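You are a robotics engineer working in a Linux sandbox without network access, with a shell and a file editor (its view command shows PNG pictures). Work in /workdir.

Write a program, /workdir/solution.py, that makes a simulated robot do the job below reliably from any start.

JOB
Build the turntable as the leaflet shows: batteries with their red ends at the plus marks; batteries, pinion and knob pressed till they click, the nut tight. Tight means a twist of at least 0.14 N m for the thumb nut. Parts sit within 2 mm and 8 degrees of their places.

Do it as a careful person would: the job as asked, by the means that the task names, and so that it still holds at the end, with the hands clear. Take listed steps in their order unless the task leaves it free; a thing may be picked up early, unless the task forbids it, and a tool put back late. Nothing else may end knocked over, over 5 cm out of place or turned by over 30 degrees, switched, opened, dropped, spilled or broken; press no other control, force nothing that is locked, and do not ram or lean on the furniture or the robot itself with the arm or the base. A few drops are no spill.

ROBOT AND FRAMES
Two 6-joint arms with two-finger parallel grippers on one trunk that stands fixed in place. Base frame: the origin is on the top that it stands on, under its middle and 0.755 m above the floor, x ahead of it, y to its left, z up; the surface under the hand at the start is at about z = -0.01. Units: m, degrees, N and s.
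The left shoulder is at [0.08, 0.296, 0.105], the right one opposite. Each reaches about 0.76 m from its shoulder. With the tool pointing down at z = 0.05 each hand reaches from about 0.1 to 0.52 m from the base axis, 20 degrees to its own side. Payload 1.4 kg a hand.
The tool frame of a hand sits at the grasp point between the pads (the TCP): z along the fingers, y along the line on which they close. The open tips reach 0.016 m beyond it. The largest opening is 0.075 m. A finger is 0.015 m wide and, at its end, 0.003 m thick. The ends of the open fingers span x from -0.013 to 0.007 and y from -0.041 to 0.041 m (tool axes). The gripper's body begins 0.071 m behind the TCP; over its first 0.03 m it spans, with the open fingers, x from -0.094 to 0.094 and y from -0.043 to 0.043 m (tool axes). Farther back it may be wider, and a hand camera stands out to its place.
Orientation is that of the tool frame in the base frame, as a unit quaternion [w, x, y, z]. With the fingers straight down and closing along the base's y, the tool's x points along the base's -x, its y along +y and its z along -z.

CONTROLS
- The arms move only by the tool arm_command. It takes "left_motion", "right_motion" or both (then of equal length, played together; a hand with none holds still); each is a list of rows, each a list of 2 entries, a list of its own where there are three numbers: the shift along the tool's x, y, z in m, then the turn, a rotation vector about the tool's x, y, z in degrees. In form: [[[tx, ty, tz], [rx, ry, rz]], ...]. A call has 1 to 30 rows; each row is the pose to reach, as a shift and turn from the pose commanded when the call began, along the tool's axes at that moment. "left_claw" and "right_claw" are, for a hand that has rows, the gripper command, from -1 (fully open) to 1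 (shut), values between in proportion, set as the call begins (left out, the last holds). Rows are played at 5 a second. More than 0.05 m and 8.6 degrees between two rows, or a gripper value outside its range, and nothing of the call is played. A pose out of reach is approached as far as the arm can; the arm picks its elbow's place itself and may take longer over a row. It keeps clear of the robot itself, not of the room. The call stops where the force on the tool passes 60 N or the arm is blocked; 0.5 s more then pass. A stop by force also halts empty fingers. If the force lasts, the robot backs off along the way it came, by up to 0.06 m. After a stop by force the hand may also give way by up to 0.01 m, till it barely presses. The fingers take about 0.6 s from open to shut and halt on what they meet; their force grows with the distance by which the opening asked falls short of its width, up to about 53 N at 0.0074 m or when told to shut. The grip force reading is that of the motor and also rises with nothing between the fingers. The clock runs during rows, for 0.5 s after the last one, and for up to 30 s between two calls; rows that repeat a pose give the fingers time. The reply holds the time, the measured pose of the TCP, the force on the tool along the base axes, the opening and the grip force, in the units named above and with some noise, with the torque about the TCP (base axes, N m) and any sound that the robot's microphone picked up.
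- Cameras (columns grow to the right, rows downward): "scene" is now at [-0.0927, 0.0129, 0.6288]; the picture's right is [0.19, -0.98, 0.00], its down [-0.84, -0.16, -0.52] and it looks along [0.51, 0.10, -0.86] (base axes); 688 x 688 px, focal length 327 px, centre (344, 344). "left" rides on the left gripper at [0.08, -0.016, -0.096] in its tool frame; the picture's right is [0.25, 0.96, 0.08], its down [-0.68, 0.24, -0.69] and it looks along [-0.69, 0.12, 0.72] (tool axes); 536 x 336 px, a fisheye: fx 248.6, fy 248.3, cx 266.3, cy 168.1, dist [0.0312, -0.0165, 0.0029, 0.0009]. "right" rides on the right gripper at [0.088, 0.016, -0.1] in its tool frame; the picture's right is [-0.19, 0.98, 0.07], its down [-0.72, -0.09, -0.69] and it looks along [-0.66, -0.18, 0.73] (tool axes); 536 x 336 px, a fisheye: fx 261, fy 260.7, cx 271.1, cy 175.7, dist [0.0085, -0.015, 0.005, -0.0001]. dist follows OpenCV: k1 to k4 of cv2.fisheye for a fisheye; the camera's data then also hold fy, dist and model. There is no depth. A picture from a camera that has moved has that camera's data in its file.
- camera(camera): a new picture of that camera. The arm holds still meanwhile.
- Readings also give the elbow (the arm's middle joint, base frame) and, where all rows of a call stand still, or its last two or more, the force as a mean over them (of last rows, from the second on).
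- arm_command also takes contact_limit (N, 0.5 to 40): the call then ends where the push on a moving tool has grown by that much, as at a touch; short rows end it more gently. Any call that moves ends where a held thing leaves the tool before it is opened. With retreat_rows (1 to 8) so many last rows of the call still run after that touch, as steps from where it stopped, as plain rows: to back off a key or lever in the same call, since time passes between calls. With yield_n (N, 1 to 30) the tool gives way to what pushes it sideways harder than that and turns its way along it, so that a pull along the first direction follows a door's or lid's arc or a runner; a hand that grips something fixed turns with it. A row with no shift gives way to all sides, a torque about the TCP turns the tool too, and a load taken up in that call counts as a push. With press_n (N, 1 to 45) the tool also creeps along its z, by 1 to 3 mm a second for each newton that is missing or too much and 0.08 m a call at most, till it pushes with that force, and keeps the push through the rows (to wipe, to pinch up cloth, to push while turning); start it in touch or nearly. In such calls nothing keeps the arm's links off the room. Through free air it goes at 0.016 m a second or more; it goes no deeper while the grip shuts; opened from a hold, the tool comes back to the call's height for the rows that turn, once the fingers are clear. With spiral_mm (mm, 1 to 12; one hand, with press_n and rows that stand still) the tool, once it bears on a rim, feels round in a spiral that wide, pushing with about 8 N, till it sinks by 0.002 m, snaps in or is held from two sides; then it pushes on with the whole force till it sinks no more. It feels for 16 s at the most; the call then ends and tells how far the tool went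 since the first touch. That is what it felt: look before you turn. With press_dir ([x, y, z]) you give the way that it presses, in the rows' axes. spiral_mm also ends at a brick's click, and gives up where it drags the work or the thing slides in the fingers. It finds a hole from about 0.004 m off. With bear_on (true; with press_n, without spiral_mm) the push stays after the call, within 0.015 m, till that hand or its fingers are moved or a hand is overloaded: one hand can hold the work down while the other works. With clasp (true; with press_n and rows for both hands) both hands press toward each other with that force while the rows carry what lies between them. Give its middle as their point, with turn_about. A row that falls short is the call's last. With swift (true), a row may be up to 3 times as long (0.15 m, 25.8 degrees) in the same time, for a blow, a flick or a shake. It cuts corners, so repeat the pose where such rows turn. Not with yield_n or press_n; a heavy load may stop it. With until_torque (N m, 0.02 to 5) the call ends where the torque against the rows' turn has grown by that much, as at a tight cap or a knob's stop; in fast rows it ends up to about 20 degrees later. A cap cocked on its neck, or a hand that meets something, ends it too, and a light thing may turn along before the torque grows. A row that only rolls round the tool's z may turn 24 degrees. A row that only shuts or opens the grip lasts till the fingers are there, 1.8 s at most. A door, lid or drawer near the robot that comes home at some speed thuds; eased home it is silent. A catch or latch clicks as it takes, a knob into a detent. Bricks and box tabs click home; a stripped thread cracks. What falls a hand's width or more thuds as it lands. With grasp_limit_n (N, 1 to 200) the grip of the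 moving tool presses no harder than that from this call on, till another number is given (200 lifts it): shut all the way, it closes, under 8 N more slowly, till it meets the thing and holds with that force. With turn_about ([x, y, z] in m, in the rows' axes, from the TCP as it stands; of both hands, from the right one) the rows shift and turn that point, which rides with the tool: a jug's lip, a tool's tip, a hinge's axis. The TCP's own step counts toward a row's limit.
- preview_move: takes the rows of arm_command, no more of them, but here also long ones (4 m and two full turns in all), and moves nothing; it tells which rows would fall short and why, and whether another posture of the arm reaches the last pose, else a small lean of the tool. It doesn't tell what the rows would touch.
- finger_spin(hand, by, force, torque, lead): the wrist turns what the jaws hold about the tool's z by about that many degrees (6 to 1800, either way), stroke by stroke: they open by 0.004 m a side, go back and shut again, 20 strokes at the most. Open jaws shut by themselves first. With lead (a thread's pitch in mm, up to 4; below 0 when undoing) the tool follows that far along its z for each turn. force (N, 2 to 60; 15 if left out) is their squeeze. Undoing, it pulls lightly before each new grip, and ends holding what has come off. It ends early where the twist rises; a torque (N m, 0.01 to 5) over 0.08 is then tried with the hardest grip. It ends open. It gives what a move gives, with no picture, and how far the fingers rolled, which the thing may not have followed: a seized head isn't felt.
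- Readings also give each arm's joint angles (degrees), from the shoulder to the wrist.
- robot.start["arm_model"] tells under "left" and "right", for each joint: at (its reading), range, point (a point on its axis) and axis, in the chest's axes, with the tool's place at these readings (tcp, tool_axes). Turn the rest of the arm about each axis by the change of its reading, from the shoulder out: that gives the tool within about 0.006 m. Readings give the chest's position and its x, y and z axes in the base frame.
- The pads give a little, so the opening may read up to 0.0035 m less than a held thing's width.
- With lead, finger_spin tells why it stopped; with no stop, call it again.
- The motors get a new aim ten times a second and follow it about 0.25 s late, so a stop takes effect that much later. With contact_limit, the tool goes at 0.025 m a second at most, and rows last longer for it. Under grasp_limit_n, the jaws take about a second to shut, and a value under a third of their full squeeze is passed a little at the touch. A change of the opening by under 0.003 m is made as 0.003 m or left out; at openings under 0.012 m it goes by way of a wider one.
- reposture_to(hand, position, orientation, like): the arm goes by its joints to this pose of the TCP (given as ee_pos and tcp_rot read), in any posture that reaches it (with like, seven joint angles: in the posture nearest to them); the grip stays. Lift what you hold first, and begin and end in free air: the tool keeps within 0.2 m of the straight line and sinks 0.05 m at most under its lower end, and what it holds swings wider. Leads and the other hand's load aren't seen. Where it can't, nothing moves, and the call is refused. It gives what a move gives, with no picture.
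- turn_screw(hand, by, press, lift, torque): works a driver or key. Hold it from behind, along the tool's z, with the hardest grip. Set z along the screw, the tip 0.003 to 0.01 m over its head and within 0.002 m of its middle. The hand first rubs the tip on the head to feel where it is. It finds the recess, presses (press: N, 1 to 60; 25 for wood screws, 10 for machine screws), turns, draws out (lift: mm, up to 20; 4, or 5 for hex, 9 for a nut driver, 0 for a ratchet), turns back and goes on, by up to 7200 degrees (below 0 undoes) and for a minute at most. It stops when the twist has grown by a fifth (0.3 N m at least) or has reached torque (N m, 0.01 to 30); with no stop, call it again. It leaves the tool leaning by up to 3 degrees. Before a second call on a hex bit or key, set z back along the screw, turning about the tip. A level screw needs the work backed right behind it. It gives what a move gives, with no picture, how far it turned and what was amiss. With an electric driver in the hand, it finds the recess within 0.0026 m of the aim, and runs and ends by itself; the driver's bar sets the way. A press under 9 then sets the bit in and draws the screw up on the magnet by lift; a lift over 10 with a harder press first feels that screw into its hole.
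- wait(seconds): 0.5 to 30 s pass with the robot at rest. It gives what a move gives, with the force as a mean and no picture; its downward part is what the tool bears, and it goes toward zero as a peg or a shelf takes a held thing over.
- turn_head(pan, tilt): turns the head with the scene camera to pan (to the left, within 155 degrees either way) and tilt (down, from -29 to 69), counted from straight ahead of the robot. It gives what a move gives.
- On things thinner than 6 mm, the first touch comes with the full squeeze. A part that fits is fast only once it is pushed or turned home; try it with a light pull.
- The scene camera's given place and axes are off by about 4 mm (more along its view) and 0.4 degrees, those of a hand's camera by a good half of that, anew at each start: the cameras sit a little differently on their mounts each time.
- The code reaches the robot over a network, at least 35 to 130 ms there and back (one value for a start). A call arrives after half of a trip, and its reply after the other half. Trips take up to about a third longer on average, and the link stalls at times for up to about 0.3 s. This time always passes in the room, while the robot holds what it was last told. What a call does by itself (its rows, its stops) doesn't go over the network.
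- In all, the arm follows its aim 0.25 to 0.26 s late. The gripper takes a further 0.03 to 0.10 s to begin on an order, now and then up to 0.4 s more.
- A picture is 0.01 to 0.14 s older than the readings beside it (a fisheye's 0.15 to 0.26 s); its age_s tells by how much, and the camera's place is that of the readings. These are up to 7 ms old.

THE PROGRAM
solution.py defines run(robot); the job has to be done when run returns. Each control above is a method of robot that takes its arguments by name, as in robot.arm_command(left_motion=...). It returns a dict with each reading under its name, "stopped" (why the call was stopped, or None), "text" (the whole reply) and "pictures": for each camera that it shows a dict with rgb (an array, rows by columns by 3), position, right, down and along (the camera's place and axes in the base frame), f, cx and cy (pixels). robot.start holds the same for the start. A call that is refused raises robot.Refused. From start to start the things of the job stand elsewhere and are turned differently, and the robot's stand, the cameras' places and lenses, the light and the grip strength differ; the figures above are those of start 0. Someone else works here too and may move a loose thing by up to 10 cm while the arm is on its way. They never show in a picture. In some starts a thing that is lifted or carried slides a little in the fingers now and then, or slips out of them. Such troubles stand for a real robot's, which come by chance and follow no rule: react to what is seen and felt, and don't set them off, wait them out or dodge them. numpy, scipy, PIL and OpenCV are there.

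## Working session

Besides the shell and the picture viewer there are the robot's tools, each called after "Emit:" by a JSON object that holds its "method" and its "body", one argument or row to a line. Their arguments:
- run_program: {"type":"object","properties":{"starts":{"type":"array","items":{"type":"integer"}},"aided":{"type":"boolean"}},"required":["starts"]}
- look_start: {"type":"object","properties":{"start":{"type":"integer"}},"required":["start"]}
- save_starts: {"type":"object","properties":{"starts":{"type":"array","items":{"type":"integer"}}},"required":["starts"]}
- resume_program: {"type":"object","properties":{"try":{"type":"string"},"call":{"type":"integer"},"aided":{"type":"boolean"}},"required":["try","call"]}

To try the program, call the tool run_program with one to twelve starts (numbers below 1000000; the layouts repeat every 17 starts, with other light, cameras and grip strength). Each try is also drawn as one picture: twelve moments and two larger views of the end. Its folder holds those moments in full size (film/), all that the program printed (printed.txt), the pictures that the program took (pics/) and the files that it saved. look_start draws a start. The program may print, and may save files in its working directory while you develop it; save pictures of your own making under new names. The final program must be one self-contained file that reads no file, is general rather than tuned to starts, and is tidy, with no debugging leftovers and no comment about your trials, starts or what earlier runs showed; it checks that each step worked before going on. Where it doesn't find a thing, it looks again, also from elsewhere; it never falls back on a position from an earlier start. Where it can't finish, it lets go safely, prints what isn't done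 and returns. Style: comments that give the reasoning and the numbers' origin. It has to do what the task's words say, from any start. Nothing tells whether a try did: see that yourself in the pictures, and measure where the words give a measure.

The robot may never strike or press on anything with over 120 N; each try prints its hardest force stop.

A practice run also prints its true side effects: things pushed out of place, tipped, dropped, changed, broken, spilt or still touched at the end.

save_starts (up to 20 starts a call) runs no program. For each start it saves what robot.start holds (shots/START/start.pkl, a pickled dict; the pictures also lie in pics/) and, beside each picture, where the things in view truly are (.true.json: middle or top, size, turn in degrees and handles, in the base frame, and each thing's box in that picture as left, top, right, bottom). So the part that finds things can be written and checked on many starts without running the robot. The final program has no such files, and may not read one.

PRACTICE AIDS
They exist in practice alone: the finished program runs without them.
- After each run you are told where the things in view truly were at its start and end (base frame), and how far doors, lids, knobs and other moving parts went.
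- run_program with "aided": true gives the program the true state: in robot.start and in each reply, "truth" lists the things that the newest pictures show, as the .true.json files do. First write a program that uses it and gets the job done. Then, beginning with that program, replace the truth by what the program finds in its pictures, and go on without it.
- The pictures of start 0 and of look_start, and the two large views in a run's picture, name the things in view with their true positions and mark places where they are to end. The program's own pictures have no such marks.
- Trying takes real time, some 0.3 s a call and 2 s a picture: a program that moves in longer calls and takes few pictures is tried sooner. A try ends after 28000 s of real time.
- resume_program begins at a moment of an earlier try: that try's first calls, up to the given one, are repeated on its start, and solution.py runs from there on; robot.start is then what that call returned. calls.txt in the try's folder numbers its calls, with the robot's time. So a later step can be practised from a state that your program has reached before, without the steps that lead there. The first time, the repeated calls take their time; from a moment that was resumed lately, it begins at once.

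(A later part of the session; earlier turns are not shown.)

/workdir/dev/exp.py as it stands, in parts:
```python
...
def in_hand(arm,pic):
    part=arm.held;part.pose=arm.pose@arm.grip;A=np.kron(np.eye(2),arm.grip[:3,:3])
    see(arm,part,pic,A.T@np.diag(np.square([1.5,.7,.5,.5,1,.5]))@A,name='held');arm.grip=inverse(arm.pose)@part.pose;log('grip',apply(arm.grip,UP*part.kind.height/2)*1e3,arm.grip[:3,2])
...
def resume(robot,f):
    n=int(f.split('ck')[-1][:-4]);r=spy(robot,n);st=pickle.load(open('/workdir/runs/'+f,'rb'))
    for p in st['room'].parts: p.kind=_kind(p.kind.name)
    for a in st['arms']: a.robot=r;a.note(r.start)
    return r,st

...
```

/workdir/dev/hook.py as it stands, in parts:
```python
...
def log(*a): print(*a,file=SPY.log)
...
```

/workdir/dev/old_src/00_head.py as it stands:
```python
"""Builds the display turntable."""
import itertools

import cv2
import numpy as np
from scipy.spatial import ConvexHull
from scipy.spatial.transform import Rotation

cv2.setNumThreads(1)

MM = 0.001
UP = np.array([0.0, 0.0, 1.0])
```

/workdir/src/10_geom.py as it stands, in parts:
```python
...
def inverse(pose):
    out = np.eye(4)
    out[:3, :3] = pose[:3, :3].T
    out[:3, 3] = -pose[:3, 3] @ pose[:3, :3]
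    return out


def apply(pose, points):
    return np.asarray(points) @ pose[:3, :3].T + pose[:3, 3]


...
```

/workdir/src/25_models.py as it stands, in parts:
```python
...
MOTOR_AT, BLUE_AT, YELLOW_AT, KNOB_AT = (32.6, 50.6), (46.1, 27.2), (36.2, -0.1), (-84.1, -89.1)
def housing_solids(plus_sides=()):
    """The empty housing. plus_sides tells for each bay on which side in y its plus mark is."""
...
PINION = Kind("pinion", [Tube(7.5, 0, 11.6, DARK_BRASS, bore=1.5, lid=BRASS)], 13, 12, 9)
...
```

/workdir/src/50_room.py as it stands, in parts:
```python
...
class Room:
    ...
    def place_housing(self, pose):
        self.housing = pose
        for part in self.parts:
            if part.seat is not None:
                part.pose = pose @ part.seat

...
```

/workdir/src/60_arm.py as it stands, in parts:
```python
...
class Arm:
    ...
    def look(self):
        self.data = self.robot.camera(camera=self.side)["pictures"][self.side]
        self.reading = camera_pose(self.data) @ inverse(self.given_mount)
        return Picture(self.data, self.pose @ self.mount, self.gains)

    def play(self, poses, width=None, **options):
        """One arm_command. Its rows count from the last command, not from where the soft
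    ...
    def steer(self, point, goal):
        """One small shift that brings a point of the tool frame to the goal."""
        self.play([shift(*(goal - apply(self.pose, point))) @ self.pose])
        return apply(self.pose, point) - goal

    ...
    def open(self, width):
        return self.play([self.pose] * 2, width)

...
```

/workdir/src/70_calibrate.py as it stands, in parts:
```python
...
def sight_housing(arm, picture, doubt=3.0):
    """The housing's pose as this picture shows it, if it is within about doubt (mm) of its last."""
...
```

```bash
cd /workdir && dev/l 600 | sed '/CHECKPOINT done/q'; dev/li
```

```text
/workdir/runs/016_start15
  #172 t213.5 l 3 [ 0. -0.  0.] {'press_n': 15, 'spiral_mm': 3} -> [310.  274.5  55.8] F [-3.1, -1.2, 9.5] w 11.8 53.9  the left tool went since the first touch: [0.0001, 0.0003, -0.0001]
housing [-0.07  0.81 -0.68 -0.03  0.1  -0.26] 0.78 840
held pinion world [-0.06 -0.01 -0.  ] [ 0.01 -0.01  0.  ] 0.52 25
grip [-0.44  0.09 13.41] [-0.   -0.01 -1.  ]
SEAT [-0.67  0.61  6.41] [-0.39 -1.25  0.33]
TRUTH pinion [0.308, 0.274, 0.047] -26.0 2 [0.041, 0.053] in housing [28.79 52.57 44.  ] ([0.282, 0.22, 0.046], -87.0)
  #174 t214.9 l 2 [-0.1 -0.2 -9.5]  -> [309.8 274.1  56.3] F [-2.3, 0.0, 3.0] w 11.8 54.2  
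  #175 t215.9 l 2 [-0.  -0.1 -3. ]  -> [310.1 274.9  56.9] F [-1.7, 0.1, 0.5] w 11.8 53.8  
housing [ 0.01 -0.54  0.42  0.16 -0.19  0.2 ] 0.77 853
held pinion world [0.04 0.09 0.02] [-0.   -0.02  0.  ] 0.46 26
grip [-0.47  0.18 13.39] [ 0.   -0.01 -1.  ]
SEAT [-0.43  1.39  6.51] [-0.61 -0.54  0.02]
TRUTH pinion [0.308, 0.274, 0.047] -26.0 1 [0.041, 0.053] in housing [28.79 52.57 44.  ] ([0.282, 0.22, 0.046], -87.0)
  #177 t217.8 l 3 [ 0. -0.  0.] {'claw': 0.52} -> [310.  275.5  56.5] F [-1.2, -0.2, 0.2] w 17.9 0.1  
  #178 t219.2 l 4 [  0.1  -0.2 -50.1]  -> [311.9 277.6 102.8] F [0.8, -1.3, -0.6] w 17.9 0.0  
housing [-1.05  1.17  0.84  0.09  0.33  0.02] 0.84 712
see pinion world [0.28 0.03 0.46] [-0.09  0.06  0.  ] 0.24 38
SEAT [0.71 0.29 6.24] [-0.61 -0.81 -0.  ]
TRUTH pinion [0.271, 0.27, 0.016] -124.0 90 [0.008, 0.024] in housing [-8.37 50.51 13.  ] ([0.282, 0.22, 0.046], -87.0)
CHECKPOINT done 179
pose cost 2.8 120 gap 20.0 tilt 0.0 [ 82.75  15.21 112.79  52.    -0.   -32.75]
pose cost 0.0 220 gap 5.5 tilt 1.0 [-11.92  10.8  109.24  59.83   0.88  -4.93]
CHECKPOINT above 197
grip [-0.05  0.01 15.38] [-0.    0.01 -1.  ]
    e 2.5 [-0.51  0.41 -0.63]
    e 2 [-0.52  0.61 -0.13]
    e 2 [-0.61 -0.29 -0.33]
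    e 2 [-0.41 -0.12 -1.22]
    e 0 [-0.42 -0.13  0.78]
    e -2 [-0.13 -0.13  2.48]
    e -4 [-0.01 -0.19  4.28]
grip [-0.23 -0.07 15.31] [-0.01  0.01 -1.  ]
SEAT [-0.34  0.29 14.68] [-0.83 -0.39  0.31]
TRUTH blue gear [0.325, 0.251, 0.054] -137.0 1 [0.047, 0.062] in housing [44.56 28.71 51.  ]
CHECKPOINT pecked 211
  #212 t255.5 l 5 [-0.1 -0.2 14.7]  -> [325.4 249.1  67.1] F [1.0, 0.3, 15.3] w 14.3 53.4  
[  0.04  -0.22 -13.69  -0.15   0.21  -0.33]
grip [-0.05 -0.08 15.27] [-0.01  0.01 -1.  ]
SEAT [-0.52  0.38 14.68] [-0.13  0.08  0.29]
TRUTH blue gear [0.325, 0.251, 0.054] -137.0 1 [0.047, 0.062] in housing [44.56 28.71 51.  ]
  #214 t257.8 l 3 [ 0. -0. -0.] {'claw': 0.44} -> [324.3 249.8  68.3] F [0.3, 0.0, 0.2] w 21.3 0.0  
  #215 t259.2 l 4 [  0.1  -0.2 -50.1]  -> [326.3 248.3  95.4] F [-1.5, -0.1, -1.0] w 21.3 0.1  
see blue gear world [0.16 0.04 0.31] [ 0.03 -0.07  0.  ] 0.11 108
SEAT [-0.24  0.2  14.15] [-0.13  0.13  0.4 ]
TRUTH blue gear [0.293, 0.244, 0.016] 15.0 180 [0.009, 0.023] in housing [12.24 23.39 13.  ]
CHECKPOINT done 216
```

```bash
cd /workdir && sed -i 's/^MOTOR_AT, BLUE_AT, YELLOW_AT, KNOB_AT = .*/MOTOR_AT, BLUE_AT, YELLOW_AT, KNOB_AT = (32.42, 50.63), (45.92, 27.25), (36, 0), (-84, -89)/' src/25_models.py && cat >> dev/exp.py <<'E'
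def peckmap(L,room,xy,entry,n=45,R=1.6,centre=(0,0)):
    part=L.held;out=[]
    pic=L.look();room.place_housing(sight_housing(L,pic));in_hand(L,pic);pt=L.grip[:3,3].copy();G=L.grip.copy()
    for i in range(n):
        o=np.array(centre)+R*np.sqrt(i/n)*np.array([np.cos(i*2.4),np.sin(i*2.4)])
        tg=lambda h:apply(room.housing,np.r_[np.array(xy)+o,entry+h]*MM)
        rel=lambda:apply(inverse(room.housing),apply(L.pose,pt))*1e3-np.r_[xy,entry]
        tr=[]
        for h in(7,4,2,0,-2): L.steer(pt,tg(h));tr.append(rel())
        F=L.force[2];L.play([L.pose]);pic=L.look();H=sight_housing(L,pic)
        v=apply(inverse(H),apply(L.pose,pt))*1e3-np.r_[xy,entry]
        t=[t for t in SPY.truth if t['name']==part.kind.name][0]
        log('PECK',i,o,tr[2],tr[3],tr[4],'vis',v,F,t['centre'],t['tilt']);out.append((o,tr,v,F,t['centre']))
    pickle.dump(out,open('pecks.pkl','wb'));L.steer(pt,tg(12));in_hand(L,L.look())
E
cat > solution.py <<'E'
import sys;sys.path.insert(0,'/workdir/dev')
from lib import *
def run(robot):
    robot,st=resume(robot,'016_start15/ck197.pkl');L,R=st['arms'];room=st['room'];room.solids=housing_solids((-1,)*3)
    room.parts=[p for p in room.parts if p.kind is not PINION]
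    peckmap(L,room,BLUE_AT,44.7)
E
```

```text
(no output)
```

Emit:
{"method": "resume_program", "body": {
  "try": "016_start15",
  "call": 197,
  "aided": true
}}

```text
start 15: the program ran to its end; ended at 474 s after 318 calls; force stops 0; side effects: spin first is still touched; picture: runs/017_start15/film.png
truly, at the start (base frame, m): motor middle [0.298, 0.035, 0.01], turned 68.0 degrees; blue gear middle [0.072, 0.583, 0.001], turned -70.0 degrees; yellow gear middle [0.236, 0.394, 0.01], turned 74.0 degrees; red gear middle [0.243, 0.458, 0.012], turned 129.0 degrees; ball post middle [0.182, 0.376, 0.026], turned 33.0 degrees; ball post middle [0.16, 0.412, 0.026], turned 126.0 degrees; ball post middle [0.149, 0.451, 0.026], turned 88.0 degrees; ball post middle [0.221, 0.578, 0.026], turned 123.0 degrees; platter middle [0.421, -0.283, 0.014], turned 73.0 degrees; pinion middle [0.188, -0.034, 0.0], turned -94.0 degrees; battery middle [0.459, 0.073, 0.01], turned -25.0 degrees; battery middle [0.162, 0.053, 0.001], turned -78.0 degrees; battery middle [0.378, 0.009, 0.001], turned -6.0 degrees; thumb nut middle [0.22, -0.346, 0.011], turned -86.0 degrees; speed knob middle [0.251, 0.029, 0.002], turned 50.0 degrees; turntable leaflet middle [0.384, 0.547, 0.136], turned -86.0 degrees
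truly, at the end (base frame, m): motor middle [0.311, 0.273, 0.025], turned 84.0 degrees; blue gear middle [0.325, 0.249, 0.061], turned -137.0 degrees; yellow gear middle [0.236, 0.394, 0.01], turned 74.0 degrees; red gear middle [0.243, 0.458, 0.012], turned 129.0 degrees; ball post middle [0.182, 0.376, 0.026], turned 33.0 degrees; ball post middle [0.16, 0.412, 0.026], turned 126.0 degrees; ball post middle [0.149, 0.451, 0.026], turned 88.0 degrees; ball post middle [0.221, 0.578, 0.026], turned 123.0 degrees; platter middle [0.421, -0.283, 0.014], turned 73.0 degrees; pinion middle [0.271, 0.27, 0.016], turned -124.0 degrees; battery middle [0.459, 0.073, 0.01], turned -25.0 degrees; battery middle [0.23, 0.217, 0.021], turned -88.0 degrees; battery middle [0.256, 0.219, 0.021], turned -87.0 degrees; thumb nut middle [0.221, -0.346, 0.011], turned -86.0 degrees; speed knob middle [0.251, 0.029, 0.002], turned 50.0 degrees; turntable housing middle [0.282, 0.22, 0.046], turned -87.0 degrees
```

```bash
cd /workdir && dev/l | grep "^PECK\|^grip" | cut -c5-
```

```text
 [-0.11  0.08 15.38] [-0.01  0.01 -1.  ]
 0 [0. 0.] [ 0.08 -0.22  2.22] [ 0.7   0.44 -0.47] [ 0.8  -0.32 -1.37] vis [ 0.61 -0.36 -1.4 ] 0.4 [0.325, 0.25, 0.053] 1
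 1 [-0.18  0.16] [ 1.44 -0.85  4.52] [-0.71  0.12  0.23] [-0.73 -0.18  0.13] vis [-1.06  0.06  0.23] 4.5 [0.324, 0.25, 0.054] 1
 2 [ 0.03 -0.34] [ 1.23 -0.67  3.62] [-2.6  -0.05  0.34] [-2.3  -0.17  0.04] vis [-2.55  0.2   0.24] 1.3 [0.322, 0.25, 0.054] 1
 3 [0.25 0.33] [-1.18  1.11  1.53] [-0.92  0.65  1.33] [ 0.96 -0.37 -0.47] vis [ 0.63 -0.55 -0.92] 1.5 [0.325, 0.25, 0.053] 1
 4 [-0.47 -0.08] [ 1.4  -0.44  5.21] [-1.02 -0.05  0.33] [-0.8   0.44  0.13] vis [-1.4   0.04  0.19] 3.4 [0.324, 0.25, 0.054] 1
 5 [ 0.45 -0.29] [ 0.38 -0.83  1.13] [-0.15 -0.15  0.33] [-0.05 -0.5   0.13] vis [-0.48 -0.34  0.17] 2.3 [0.324, 0.25, 0.054] 1
 6 [-0.15  0.56] [1.54 0.21 3.62] [-1.24  0.97  0.23] [-1.22  0.61  0.23] vis [-1.98  0.23  0.22] 2.2 [0.323, 0.25, 0.054] 1
 7 [-0.29 -0.56] [-0.11 -0.09  2.62] [-0.6  -0.28  0.13] [-0.51 -0.38  0.03] vis [-0.92 -0.17  0.2 ] 2.2 [0.324, 0.25, 0.054] 1
 8 [0.63 0.23] [ 0.63 -0.14  3.82] [1.64 0.04 2.32] [ 1.2  -0.25 -3.16] vis [ 0.76 -0.43 -3.05] -0.4 [0.326, 0.25, 0.051] 1
 9 [-0.66  0.27] [ 0.66 -0.39  4.02] [-1.8   0.69  0.23] [-1.69  0.43  0.13] vis [-2.22  0.46  0.23] 1.8 [0.323, 0.251, 0.054] 1
 10 [ 0.32 -0.68] [ 1.68 -0.56  3.62] [ 0.76 -0.61  0.83] [ 0.49 -0.76 -2.06] vis [ 0.66 -0.4  -2.08] 0.1 [0.326, 0.25, 0.052] 1
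 11 [0.24 0.75] [ 1.72 -0.11  4.71] [-1.09  1.39  0.23] [-1.11  1.09  0.03] vis [-1.55  0.45  0.14] 2.4 [0.323, 0.251, 0.054] 1
 12 [-0.71 -0.41] [ 0.5  -0.5   3.72] [-0.62 -0.54 -0.07] [-0.65 -0.54 -0.07] vis [-1.05 -0.36  0.13] 2.8 [0.324, 0.25, 0.054] 1
 13 [ 0.84 -0.18] [ 2.42 -0.75  3.62] [ 0.89 -0.23 -0.87] [ 0.88 -0.48 -1.77] vis [ 0.62 -0.43 -1.94] 1.2 [0.326, 0.25, 0.052] 1
 14 [-0.51  0.73] [1.29 0.46 4.91] [-1.51  0.86  0.03] [-1.18  1.54 -0.17] vis [-2.14  0.61  0.2 ] 2.2 [0.323, 0.251, 0.054] 1
 15 [-0.12 -0.92] [ 0.65 -0.95  3.22] [ 0.44 -1.04  1.13] [ 0.18 -1.29 -0.17] vis [-0.08 -1.17  0.09] 4.0 [0.325, 0.249, 0.054] 1
 16 [0.73 0.62] [1.46 0.84 2.12] [-0.2   0.99  0.33] [-0.12  0.68  0.03] vis [-0.65  0.57  0.16] 4.3 [0.324, 0.251, 0.054] 1
 17 [-0.98  0.04] [0.56 0.01 4.32] [-0.58 -0.34 -0.07] [-0.56 -0.19 -0.07] vis [-0.82  0.37  0.18] 4.2 [0.324, 0.251, 0.054] 1
 18 [ 0.72 -0.71] [ 1.49 -0.65  2.92] [-0.39 -0.64  0.13] [-0.18 -0.36 -0.07] vis [-0.78 -0.1   0.17] 3.7 [0.324, 0.25, 0.054] 1
 19 [-0.05  1.04] [1.52 0.3  3.81] [-0.26  1.79  0.32] [-0.19  1.34  0.03] vis [-0.79  0.86  0.2 ] 3.3 [0.324, 0.251, 0.054] 1
 20 [-0.68 -0.82] [ 1.08 -1.12  5.21] [-1.21 -0.9   0.23] [-1.14 -0.91  0.13] vis [-1.47 -0.36  0.11] 3.8 [0.323, 0.25, 0.054] 1
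 21 [1.08 0.15] [ 2.91 -0.43  4.01] [ 0.24  0.62 -0.07] [ 1.41  0.74 -1.47] vis [ 0.6  -0.08 -1.31] -0.8 [0.326, 0.25, 0.053] 1
 22 [-0.92  0.64] [-0.83  0.3   3.62] [0.27 0.32 1.82] [-0.73  0.07 -0.07] vis [-1.01  0.42  0.12] 3.6 [0.324, 0.251, 0.054] 1
 23 [ 0.25 -1.12] [ 1.6  -1.45  5.21] [-0.89 -0.62  0.13] [-0.91 -0.82 -0.07] vis [-1.13 -0.37  0.08] 3.8 [0.324, 0.25, 0.054] 1
 24 [0.58 1.01] [1.93 0.12 3.12] [0.03 1.82 0.02] [ 0.26  1.02 -0.17] vis [-0.57  0.74  0.17] 2.5 [0.324, 0.251, 0.054] 1
 25 [-1.14 -0.36] [ 0.65 -0.29  4.02] [-1.65 -0.47  0.13] [-1.55 -0.37  0.03] vis [-1.94  0.17  0.15] 3.6 [0.323, 0.25, 0.054] 1
 26 [ 1.1  -0.51] [ 2.47 -1.2   4.22] [ 0.61 -0.5  -0.47] [ 1.08 -0.59 -2.36] vis [ 0.76 -0.51 -2.11] 0.6 [0.326, 0.25, 0.052] 1
 27 [-0.48  1.14] [1.82 0.77 5.71] [-1.17  1.64  0.13] [-1.06  1.83 -0.07] vis [-1.73  1.03  0.14] 3.3 [0.323, 0.251, 0.054] 1
 28 [-0.43 -1.19] [ 0.32 -1.43  2.52] [-1.09 -1.26 -0.07] [-0.98 -1.07 -0.17] vis [-1.44 -0.63  0.12] 3.7 [0.324, 0.25, 0.054] 1
 29 [1.14 0.6 ] [ 2.7  -0.28  4.01] [ 0.51  0.64 -0.57] [ 1.18  0.59 -1.67] vis [ 0.63 -0.2  -1.52] 0.4 [0.326, 0.25, 0.053] 1
 30 [-1.26  0.33] [-0.25 -0.14  5.02] [-1.59  0.22  0.33] [-1.35  1.01 -0.07] vis [-1.9   0.71  0.16] 2.2 [0.323, 0.251, 0.054] 1
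 31 [ 0.72 -1.12] [ 1.24 -1.13  3.92] [ 0.29 -1.58  0.43] [ 0.81 -1.82 -0.57] vis [ 0.57 -1.   -0.55] 1.7 [0.325, 0.249, 0.054] 1
 32 [0.23 1.33] [1.52 1.   4.41] [-0.41  2.1  -0.07] [-0.35  1.99 -0.27] vis [-1.15  1.42  0.14] 4.7 [0.324, 0.252, 0.054] 1
 33 [-1.08 -0.84] [-0.49 -0.98  3.62] [-1.52 -0.63  0.43] [-0.72 -1.28 -0.07] vis [-1.1  -0.57  0.1 ] 1.7 [0.324, 0.25, 0.054] 1
 34 [ 1.39 -0.11] [ 2.46 -0.95  3.62] [ 0.01 -0.12  0.03] [ 0.12  0.08 -0.17] vis [-0.61 -0.59  0.1 ] 1.8 [0.324, 0.25, 0.054] 1
 35 [-0.96  1.03] [-1.5   1.37  3.32] [-1.3   1.05  0.93] [-0.45  0.74 -0.07] vis [-0.86  0.36  0.14] 1.9 [0.324, 0.251, 0.054] 1
 36 [ 0.01 -1.43] [ 0.54 -1.24  3.82] [ 1.26 -1.84  2.13] [ 0.53 -1.6  -0.07] vis [-0.2  -1.29  0.05] 4.5 [0.325, 0.249, 0.054] 1
 37 [0.97 1.08] [2.64 1.38 4.71] [0.74 1.18 0.12] [ 0.96  1.67 -0.08] vis [0.22 1.44 0.16] 3.0 [0.325, 0.252, 0.054] 1
 38 [-1.46 -0.14] [ 0.07 -0.52  3.62] [-2.96 -0.04  0.34] [-2.31  0.31 -0.17] vis [-2.77  0.3   0.11] 1.6 [0.322, 0.25, 0.054] 1
 39 [ 1.19 -0.9 ] [ 1.61 -1.1   2.82] [ 2.74 -1.62  2.42] [ 1.08 -0.4  -3.46] vis [ 0.61 -0.41 -3.39] 0.6 [0.326, 0.25, 0.051] 1
 40 [-0.27  1.48] [-0.08  1.79  3.71] [-0.29  1.8   2.02] [0.36 1.45 0.02] vis [-0.29  1.12  0.14] 3.6 [0.325, 0.251, 0.054] 1
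 41 [-0.81 -1.29] [ 0.87 -2.16  5.02] [-1.66 -2.02  0.14] [-1.57 -1.64  0.04] vis [-1.94 -1.1   0.14] 3.4 [0.323, 0.249, 0.054] 1
 42 [1.49 0.41] [1.69 0.69 1.52] [1.49 0.7  0.72] [ 1.34 -0.35 -2.46] vis [ 1.15 -0.16 -2.29] 1.4 [0.326, 0.25, 0.052] 1
 43 [-1.39  0.71] [-0.59  0.27  5.01] [ 0.22 -0.49  1.72] [ 0.75  0.1  -2.97] vis [ 0.58 -0.13 -3.19] 0.8 [0.325, 0.25, 0.051] 2
 44 [ 0.55 -1.48] [ 2.02 -0.88  3.72] [-0.78 -1.63  0.03] [-0.69 -1.38 -0.27] vis [-0.82 -0.82  0.1 ] 3.0 [0.324, 0.249, 0.054] 1
 [-0.12 -0.   15.3 ] [-0.01  0.01 -1.  ]
```

```bash
cd /workdir; wc -l src/*.py dev/*.py; cat src/00_head.py src/10_geom.py src/20_solids.py
```

```text
   15 src/00_head.py
   85 src/10_geom.py
  132 src/20_solids.py
   79 src/25_models.py
  162 src/30_picture.py
   95 src/40_linkage.py
  111 src/50_room.py
  146 src/60_arm.py
   96 src/70_calibrate.py
   29 dev/ba.py
   31 dev/cam0.py
   53 dev/core0.py
  119 dev/exp.py
   40 dev/fitf.py
   37 dev/fith.py
   30 dev/fith2.py
   47 dev/fitp.py
   32 dev/geo.py
   43 dev/hook.py
   19 dev/k0.py
   29 dev/kin.py
    8 dev/lay.py
   32 dev/lib.py
   11 dev/mont.py
   21 dev/sfm.py
   14 dev/slices.py
   13 dev/stiff.py
   15 dev/v1.py
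   33 dev/v2.py
 1577 total
"""Builds the display turntable."""
import functools
import itertools

import cv2
import numpy as np
from scipy.optimize import least_squares
from scipy.spatial import ConvexHull
from scipy.spatial.transform import Rotation

cv2.setNumThreads(1)

MM = 0.001
UP = np.array([0.0, 0.0, 1.0])


# ----------------------------------------------------------------------------
# Poses are 4 x 4 matrices; lengths are in m and angles in degrees.
# ----------------------------------------------------------------------------

def shift(x=0.0, y=0.0, z=0.0):
    pose = np.eye(4)
    pose[:3, 3] = x, y, z
    return pose


def turn(x=0.0, y=0.0, z=0.0):
    """The turn by the rotation vector (x, y, z)."""
    pose = np.eye(4)
    pose[:3, :3] = cv2.Rodrigues(np.radians([x, y, z], dtype=float))[0]
    return pose


def inverse(pose):
    out = np.eye(4)
    out[:3, :3] = pose[:3, :3].T
    out[:3, 3] = -pose[:3, 3] @ pose[:3, :3]
    return out


def apply(pose, points):
    return np.asarray(points) @ pose[:3, :3].T + pose[:3, 3]


def placed(pose, position):
    """The same orientation at another position."""
    out = pose.copy()
    out[:3, 3] = position
    return out


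def about(point, rotation):
    """The rotation, made about a point instead of the origin."""
    return placed(rotation, point - apply(rotation, point))


def nudged(pose, step):
    """The pose shifted by step[:3] (mm) and turned by step[3:], in its own axes."""
    return pose @ placed(turn(*step[3:]), np.asarray(step[:3]) * MM)


def difference(pose, other):
    """The step for nudged() that leads from pose to other."""
    step = inverse(pose) @ other
    return np.r_[step[:3, 3] / MM, Rotation.from_matrix(step[:3, :3]).as_rotvec(degrees=True)]


def length(vectors):
    return np.linalg.norm(vectors, axis=-1)


def unit(vectors):
    return vectors / np.maximum(length(vectors), 1e-12)[..., None]


def heading(vector):
    return np.degrees(np.arctan2(vector[1], vector[0]))


def angle_between(a, b):
    return np.degrees(np.arctan2(length(np.cross(a, b)), np.dot(a, b)))


def wrapped(angle, period=360.0):
    return (angle + period / 2) % period - period / 2


def swing(a, b):
    """The shortest turn that takes direction a to direction b."""
    axis = np.cross(a, b)
    if length(axis) < 1e-9:
        axis = np.cross(a, [0.6, 0.8, 0.0])
    return turn(*unit(axis) * angle_between(a, b))



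def spread(xy, z, tilt, spin, pose=np.eye(4)):
    """The covariance of a step of this pose, from standard deviations along the outer axes."""
    axes = np.kron(np.eye(2), pose[:3, :3])
    return axes.T @ np.diag(np.square([xy, xy, z, tilt, tilt, spin])) @ axes

# ----------------------------------------------------------------------------
# Solid models: tubes and convex blocks that can be ray-cast and outlined.
# ----------------------------------------------------------------------------

class Tube:
    """An upright cylinder, hollow if it has a bore. Sizes are given in mm."""

    def __init__(self, radius, bottom, top, colour, at=(0, 0), bore=0, lid=None, outlined=True):
        self.radius, self.bore = radius * MM, bore * MM
        self.bottom, self.top = bottom * MM, top * MM
        self.centre = np.array([at[0], at[1], 0]) * MM
        self.outlined = outlined
        # The light comes from above: walls are dimmer than tops, bores dimmer still.
        colour = np.array(colour, float)
        self.shades = np.array([0.8 * colour, colour if lid is None else lid, 0.55 * colour])

    def cast(self, eye, rays):
        """Distance to the first hit along each ray (inf for none) and the colour there."""
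        eye = eye - self.centre
        a = np.maximum(rays[:, 0] ** 2 + rays[:, 1] ** 2, 1e-12)
        b = rays[:, :2] @ eye[:2]
        c = eye[:2] @ eye[:2]
        hits = np.full((3, len(rays)), np.inf)
        for face, radius, root in ((0, self.radius, -1), (2, self.bore, 1)):
            if radius:
                square = b * b - a * (c - radius ** 2)
                t = (root * np.sqrt(np.maximum(square, 0)) - b) / a
                z = eye[2] + t * rays[:, 2]
                good = (square > 0) & (t > 0) & (z > self.bottom) & (z < self.top)
                hits[face, good] = t[good]
        if not self.bottom < eye[2] < self.top:
            t = (np.clip(eye[2], self.bottom, self.top) - eye[2]) / (rays[:, 2] + 1e-12)
            square = c + t * (2 * b + t * a)
            good = (t > 0) & (square < self.radius ** 2) & (square >= self.bore ** 2)
            hits[1, good] = t[good]
        return hits.min(0), self.shades[hits.argmin(0)]

    def outline(self, eye, spacing):
        """Points and tangents along the rims and the two silhouette lines."""
        points, tangents = [], []
        for radius in filter(None, (self.radius, self.bore)):
            ring = circle(6.3 * radius / spacing)
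            for z in (self.bottom, self.top):
                points.append(self.centre + radius * ring + z * UP)
                tangents.append(np.cross(UP, ring))
        toward = (eye - self.centre)[:2]
        if length(toward) > 1.05 * self.radius:
            heights = self.bottom + fractions(self.top - self.bottom, spacing) * (self.top - self.bottom)
            for side in (-1, 1):
                at = np.arctan2(toward[1], toward[0]) + side * np.arccos(self.radius / length(toward))
                foot = self.centre + self.radius * np.array([np.cos(at), np.sin(at), 0])
                points.append(foot + heights[:, None] * UP)
                tangents.append(np.tile(UP, (len(heights), 1)))
        return np.vstack(points), np.vstack(tangents)

    def skin(self, spacing):
        """Points all over the wall and the two ends."""
        rings = [(self.radius, z) for z in steps(self.bottom, self.top, spacing)]
        rings += [(r, z) for r in steps(self.bore, self.radius, spacing)[:-1] for z in (self.bottom, self.top)]
        return np.vstack([self.centre + r * circle(6.3 * r / spacing) + z * UP for r, z in rings])


class Block:
    """The convex hull of some corners, given in mm."""

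    def __init__(self, corners, colour, outlined=True):
        self.corners = np.array(corners, float) * MM
        self.outlined = outlined
        hull = ConvexHull(self.corners)
        self.planes = np.unique(hull.equations.round(7), axis=0)
        self.shades = np.outer(np.where(self.planes[:, 2] > 0.9, 1.0, 0.8), colour)
        # Creases of under 20 degrees make no edge in a picture.
        self.edges = {tuple(sorted(set(hull.simplices[i]) & set(hull.simplices[j])))
                      for i, others in enumerate(hull.neighbors) for j in others
                      if hull.equations[i, :3] @ hull.equations[j, :3] < 0.94}

    def cast(self, eye, rays):
        rate = rays @ self.planes[:, :3].T + 1e-12
        t = -(self.planes[:, :3] @ eye + self.planes[:, 3]) / rate
        entries = np.where(rate < 0, t, -np.inf)
        enter, leave = entries.max(1), np.where(rate > 0, t, np.inf).min(1)
        return np.where((enter < leave) & (enter > 0), enter, np.inf), self.shades[entries.argmax(1)]

    def outline(self, eye, spacing):
        points, tangents = [], []
        for i, j in sorted(self.edges):
            along = self.corners[j] - self.corners[i]
            points.append(self.corners[i] + fractions(length(along), spacing)[:, None] * along)
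            tangents.append(np.tile(unit(along), (len(points[-1]), 1)))
        return np.vstack(points), np.vstack(tangents)

    def distance(self, points):
        """How far points lie outside (below 0 inside); too small rather than too large."""
        return (points @ self.planes[:, :3].T + self.planes[:, 3]).max(-1)

    def skin(self, spacing):
        """Points all over the bounding box."""
        ticks = [steps(low, high, spacing) for low, high in zip(self.corners.min(0), self.corners.max(0))]
        points = np.array(list(itertools.product(*ticks)))
        return points[self.distance(points) > -1e-5]


def circle(count):
    around = np.linspace(0, 2 * np.pi, max(8, int(count)), endpoint=False)
    return np.c_[np.cos(around), np.sin(around), 0 * around]


def steps(low, high, spacing):
    return np.linspace(low, high, int(np.ceil((high - low) / spacing)) + 1)


def fractions(span, spacing):
    count = max(1, int(span / spacing))
    return (np.arange(count) + 0.5) / count


def box(xs, ys, zs, colour, outlined=True):
    return Block(list(itertools.product(xs, ys, zs)), colour, outlined)


def cast_rays(bodies, eye, rays):
    """Distance and colour (nan for none) of the first hit on a list of (solids, pose)."""
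    depth, colours = np.full(len(rays), np.inf), np.full((len(rays), 3), np.nan)
    for solids, pose in bodies:
        local_eye, local_rays = apply(inverse(pose), eye), rays @ pose[:3, :3]
        for solid in solids:
            distance, colour = solid.cast(local_eye, local_rays)
            nearer = distance < depth
            depth[nearer], colours[nearer] = distance[nearer], colour[nearer]
    return depth, colours
```

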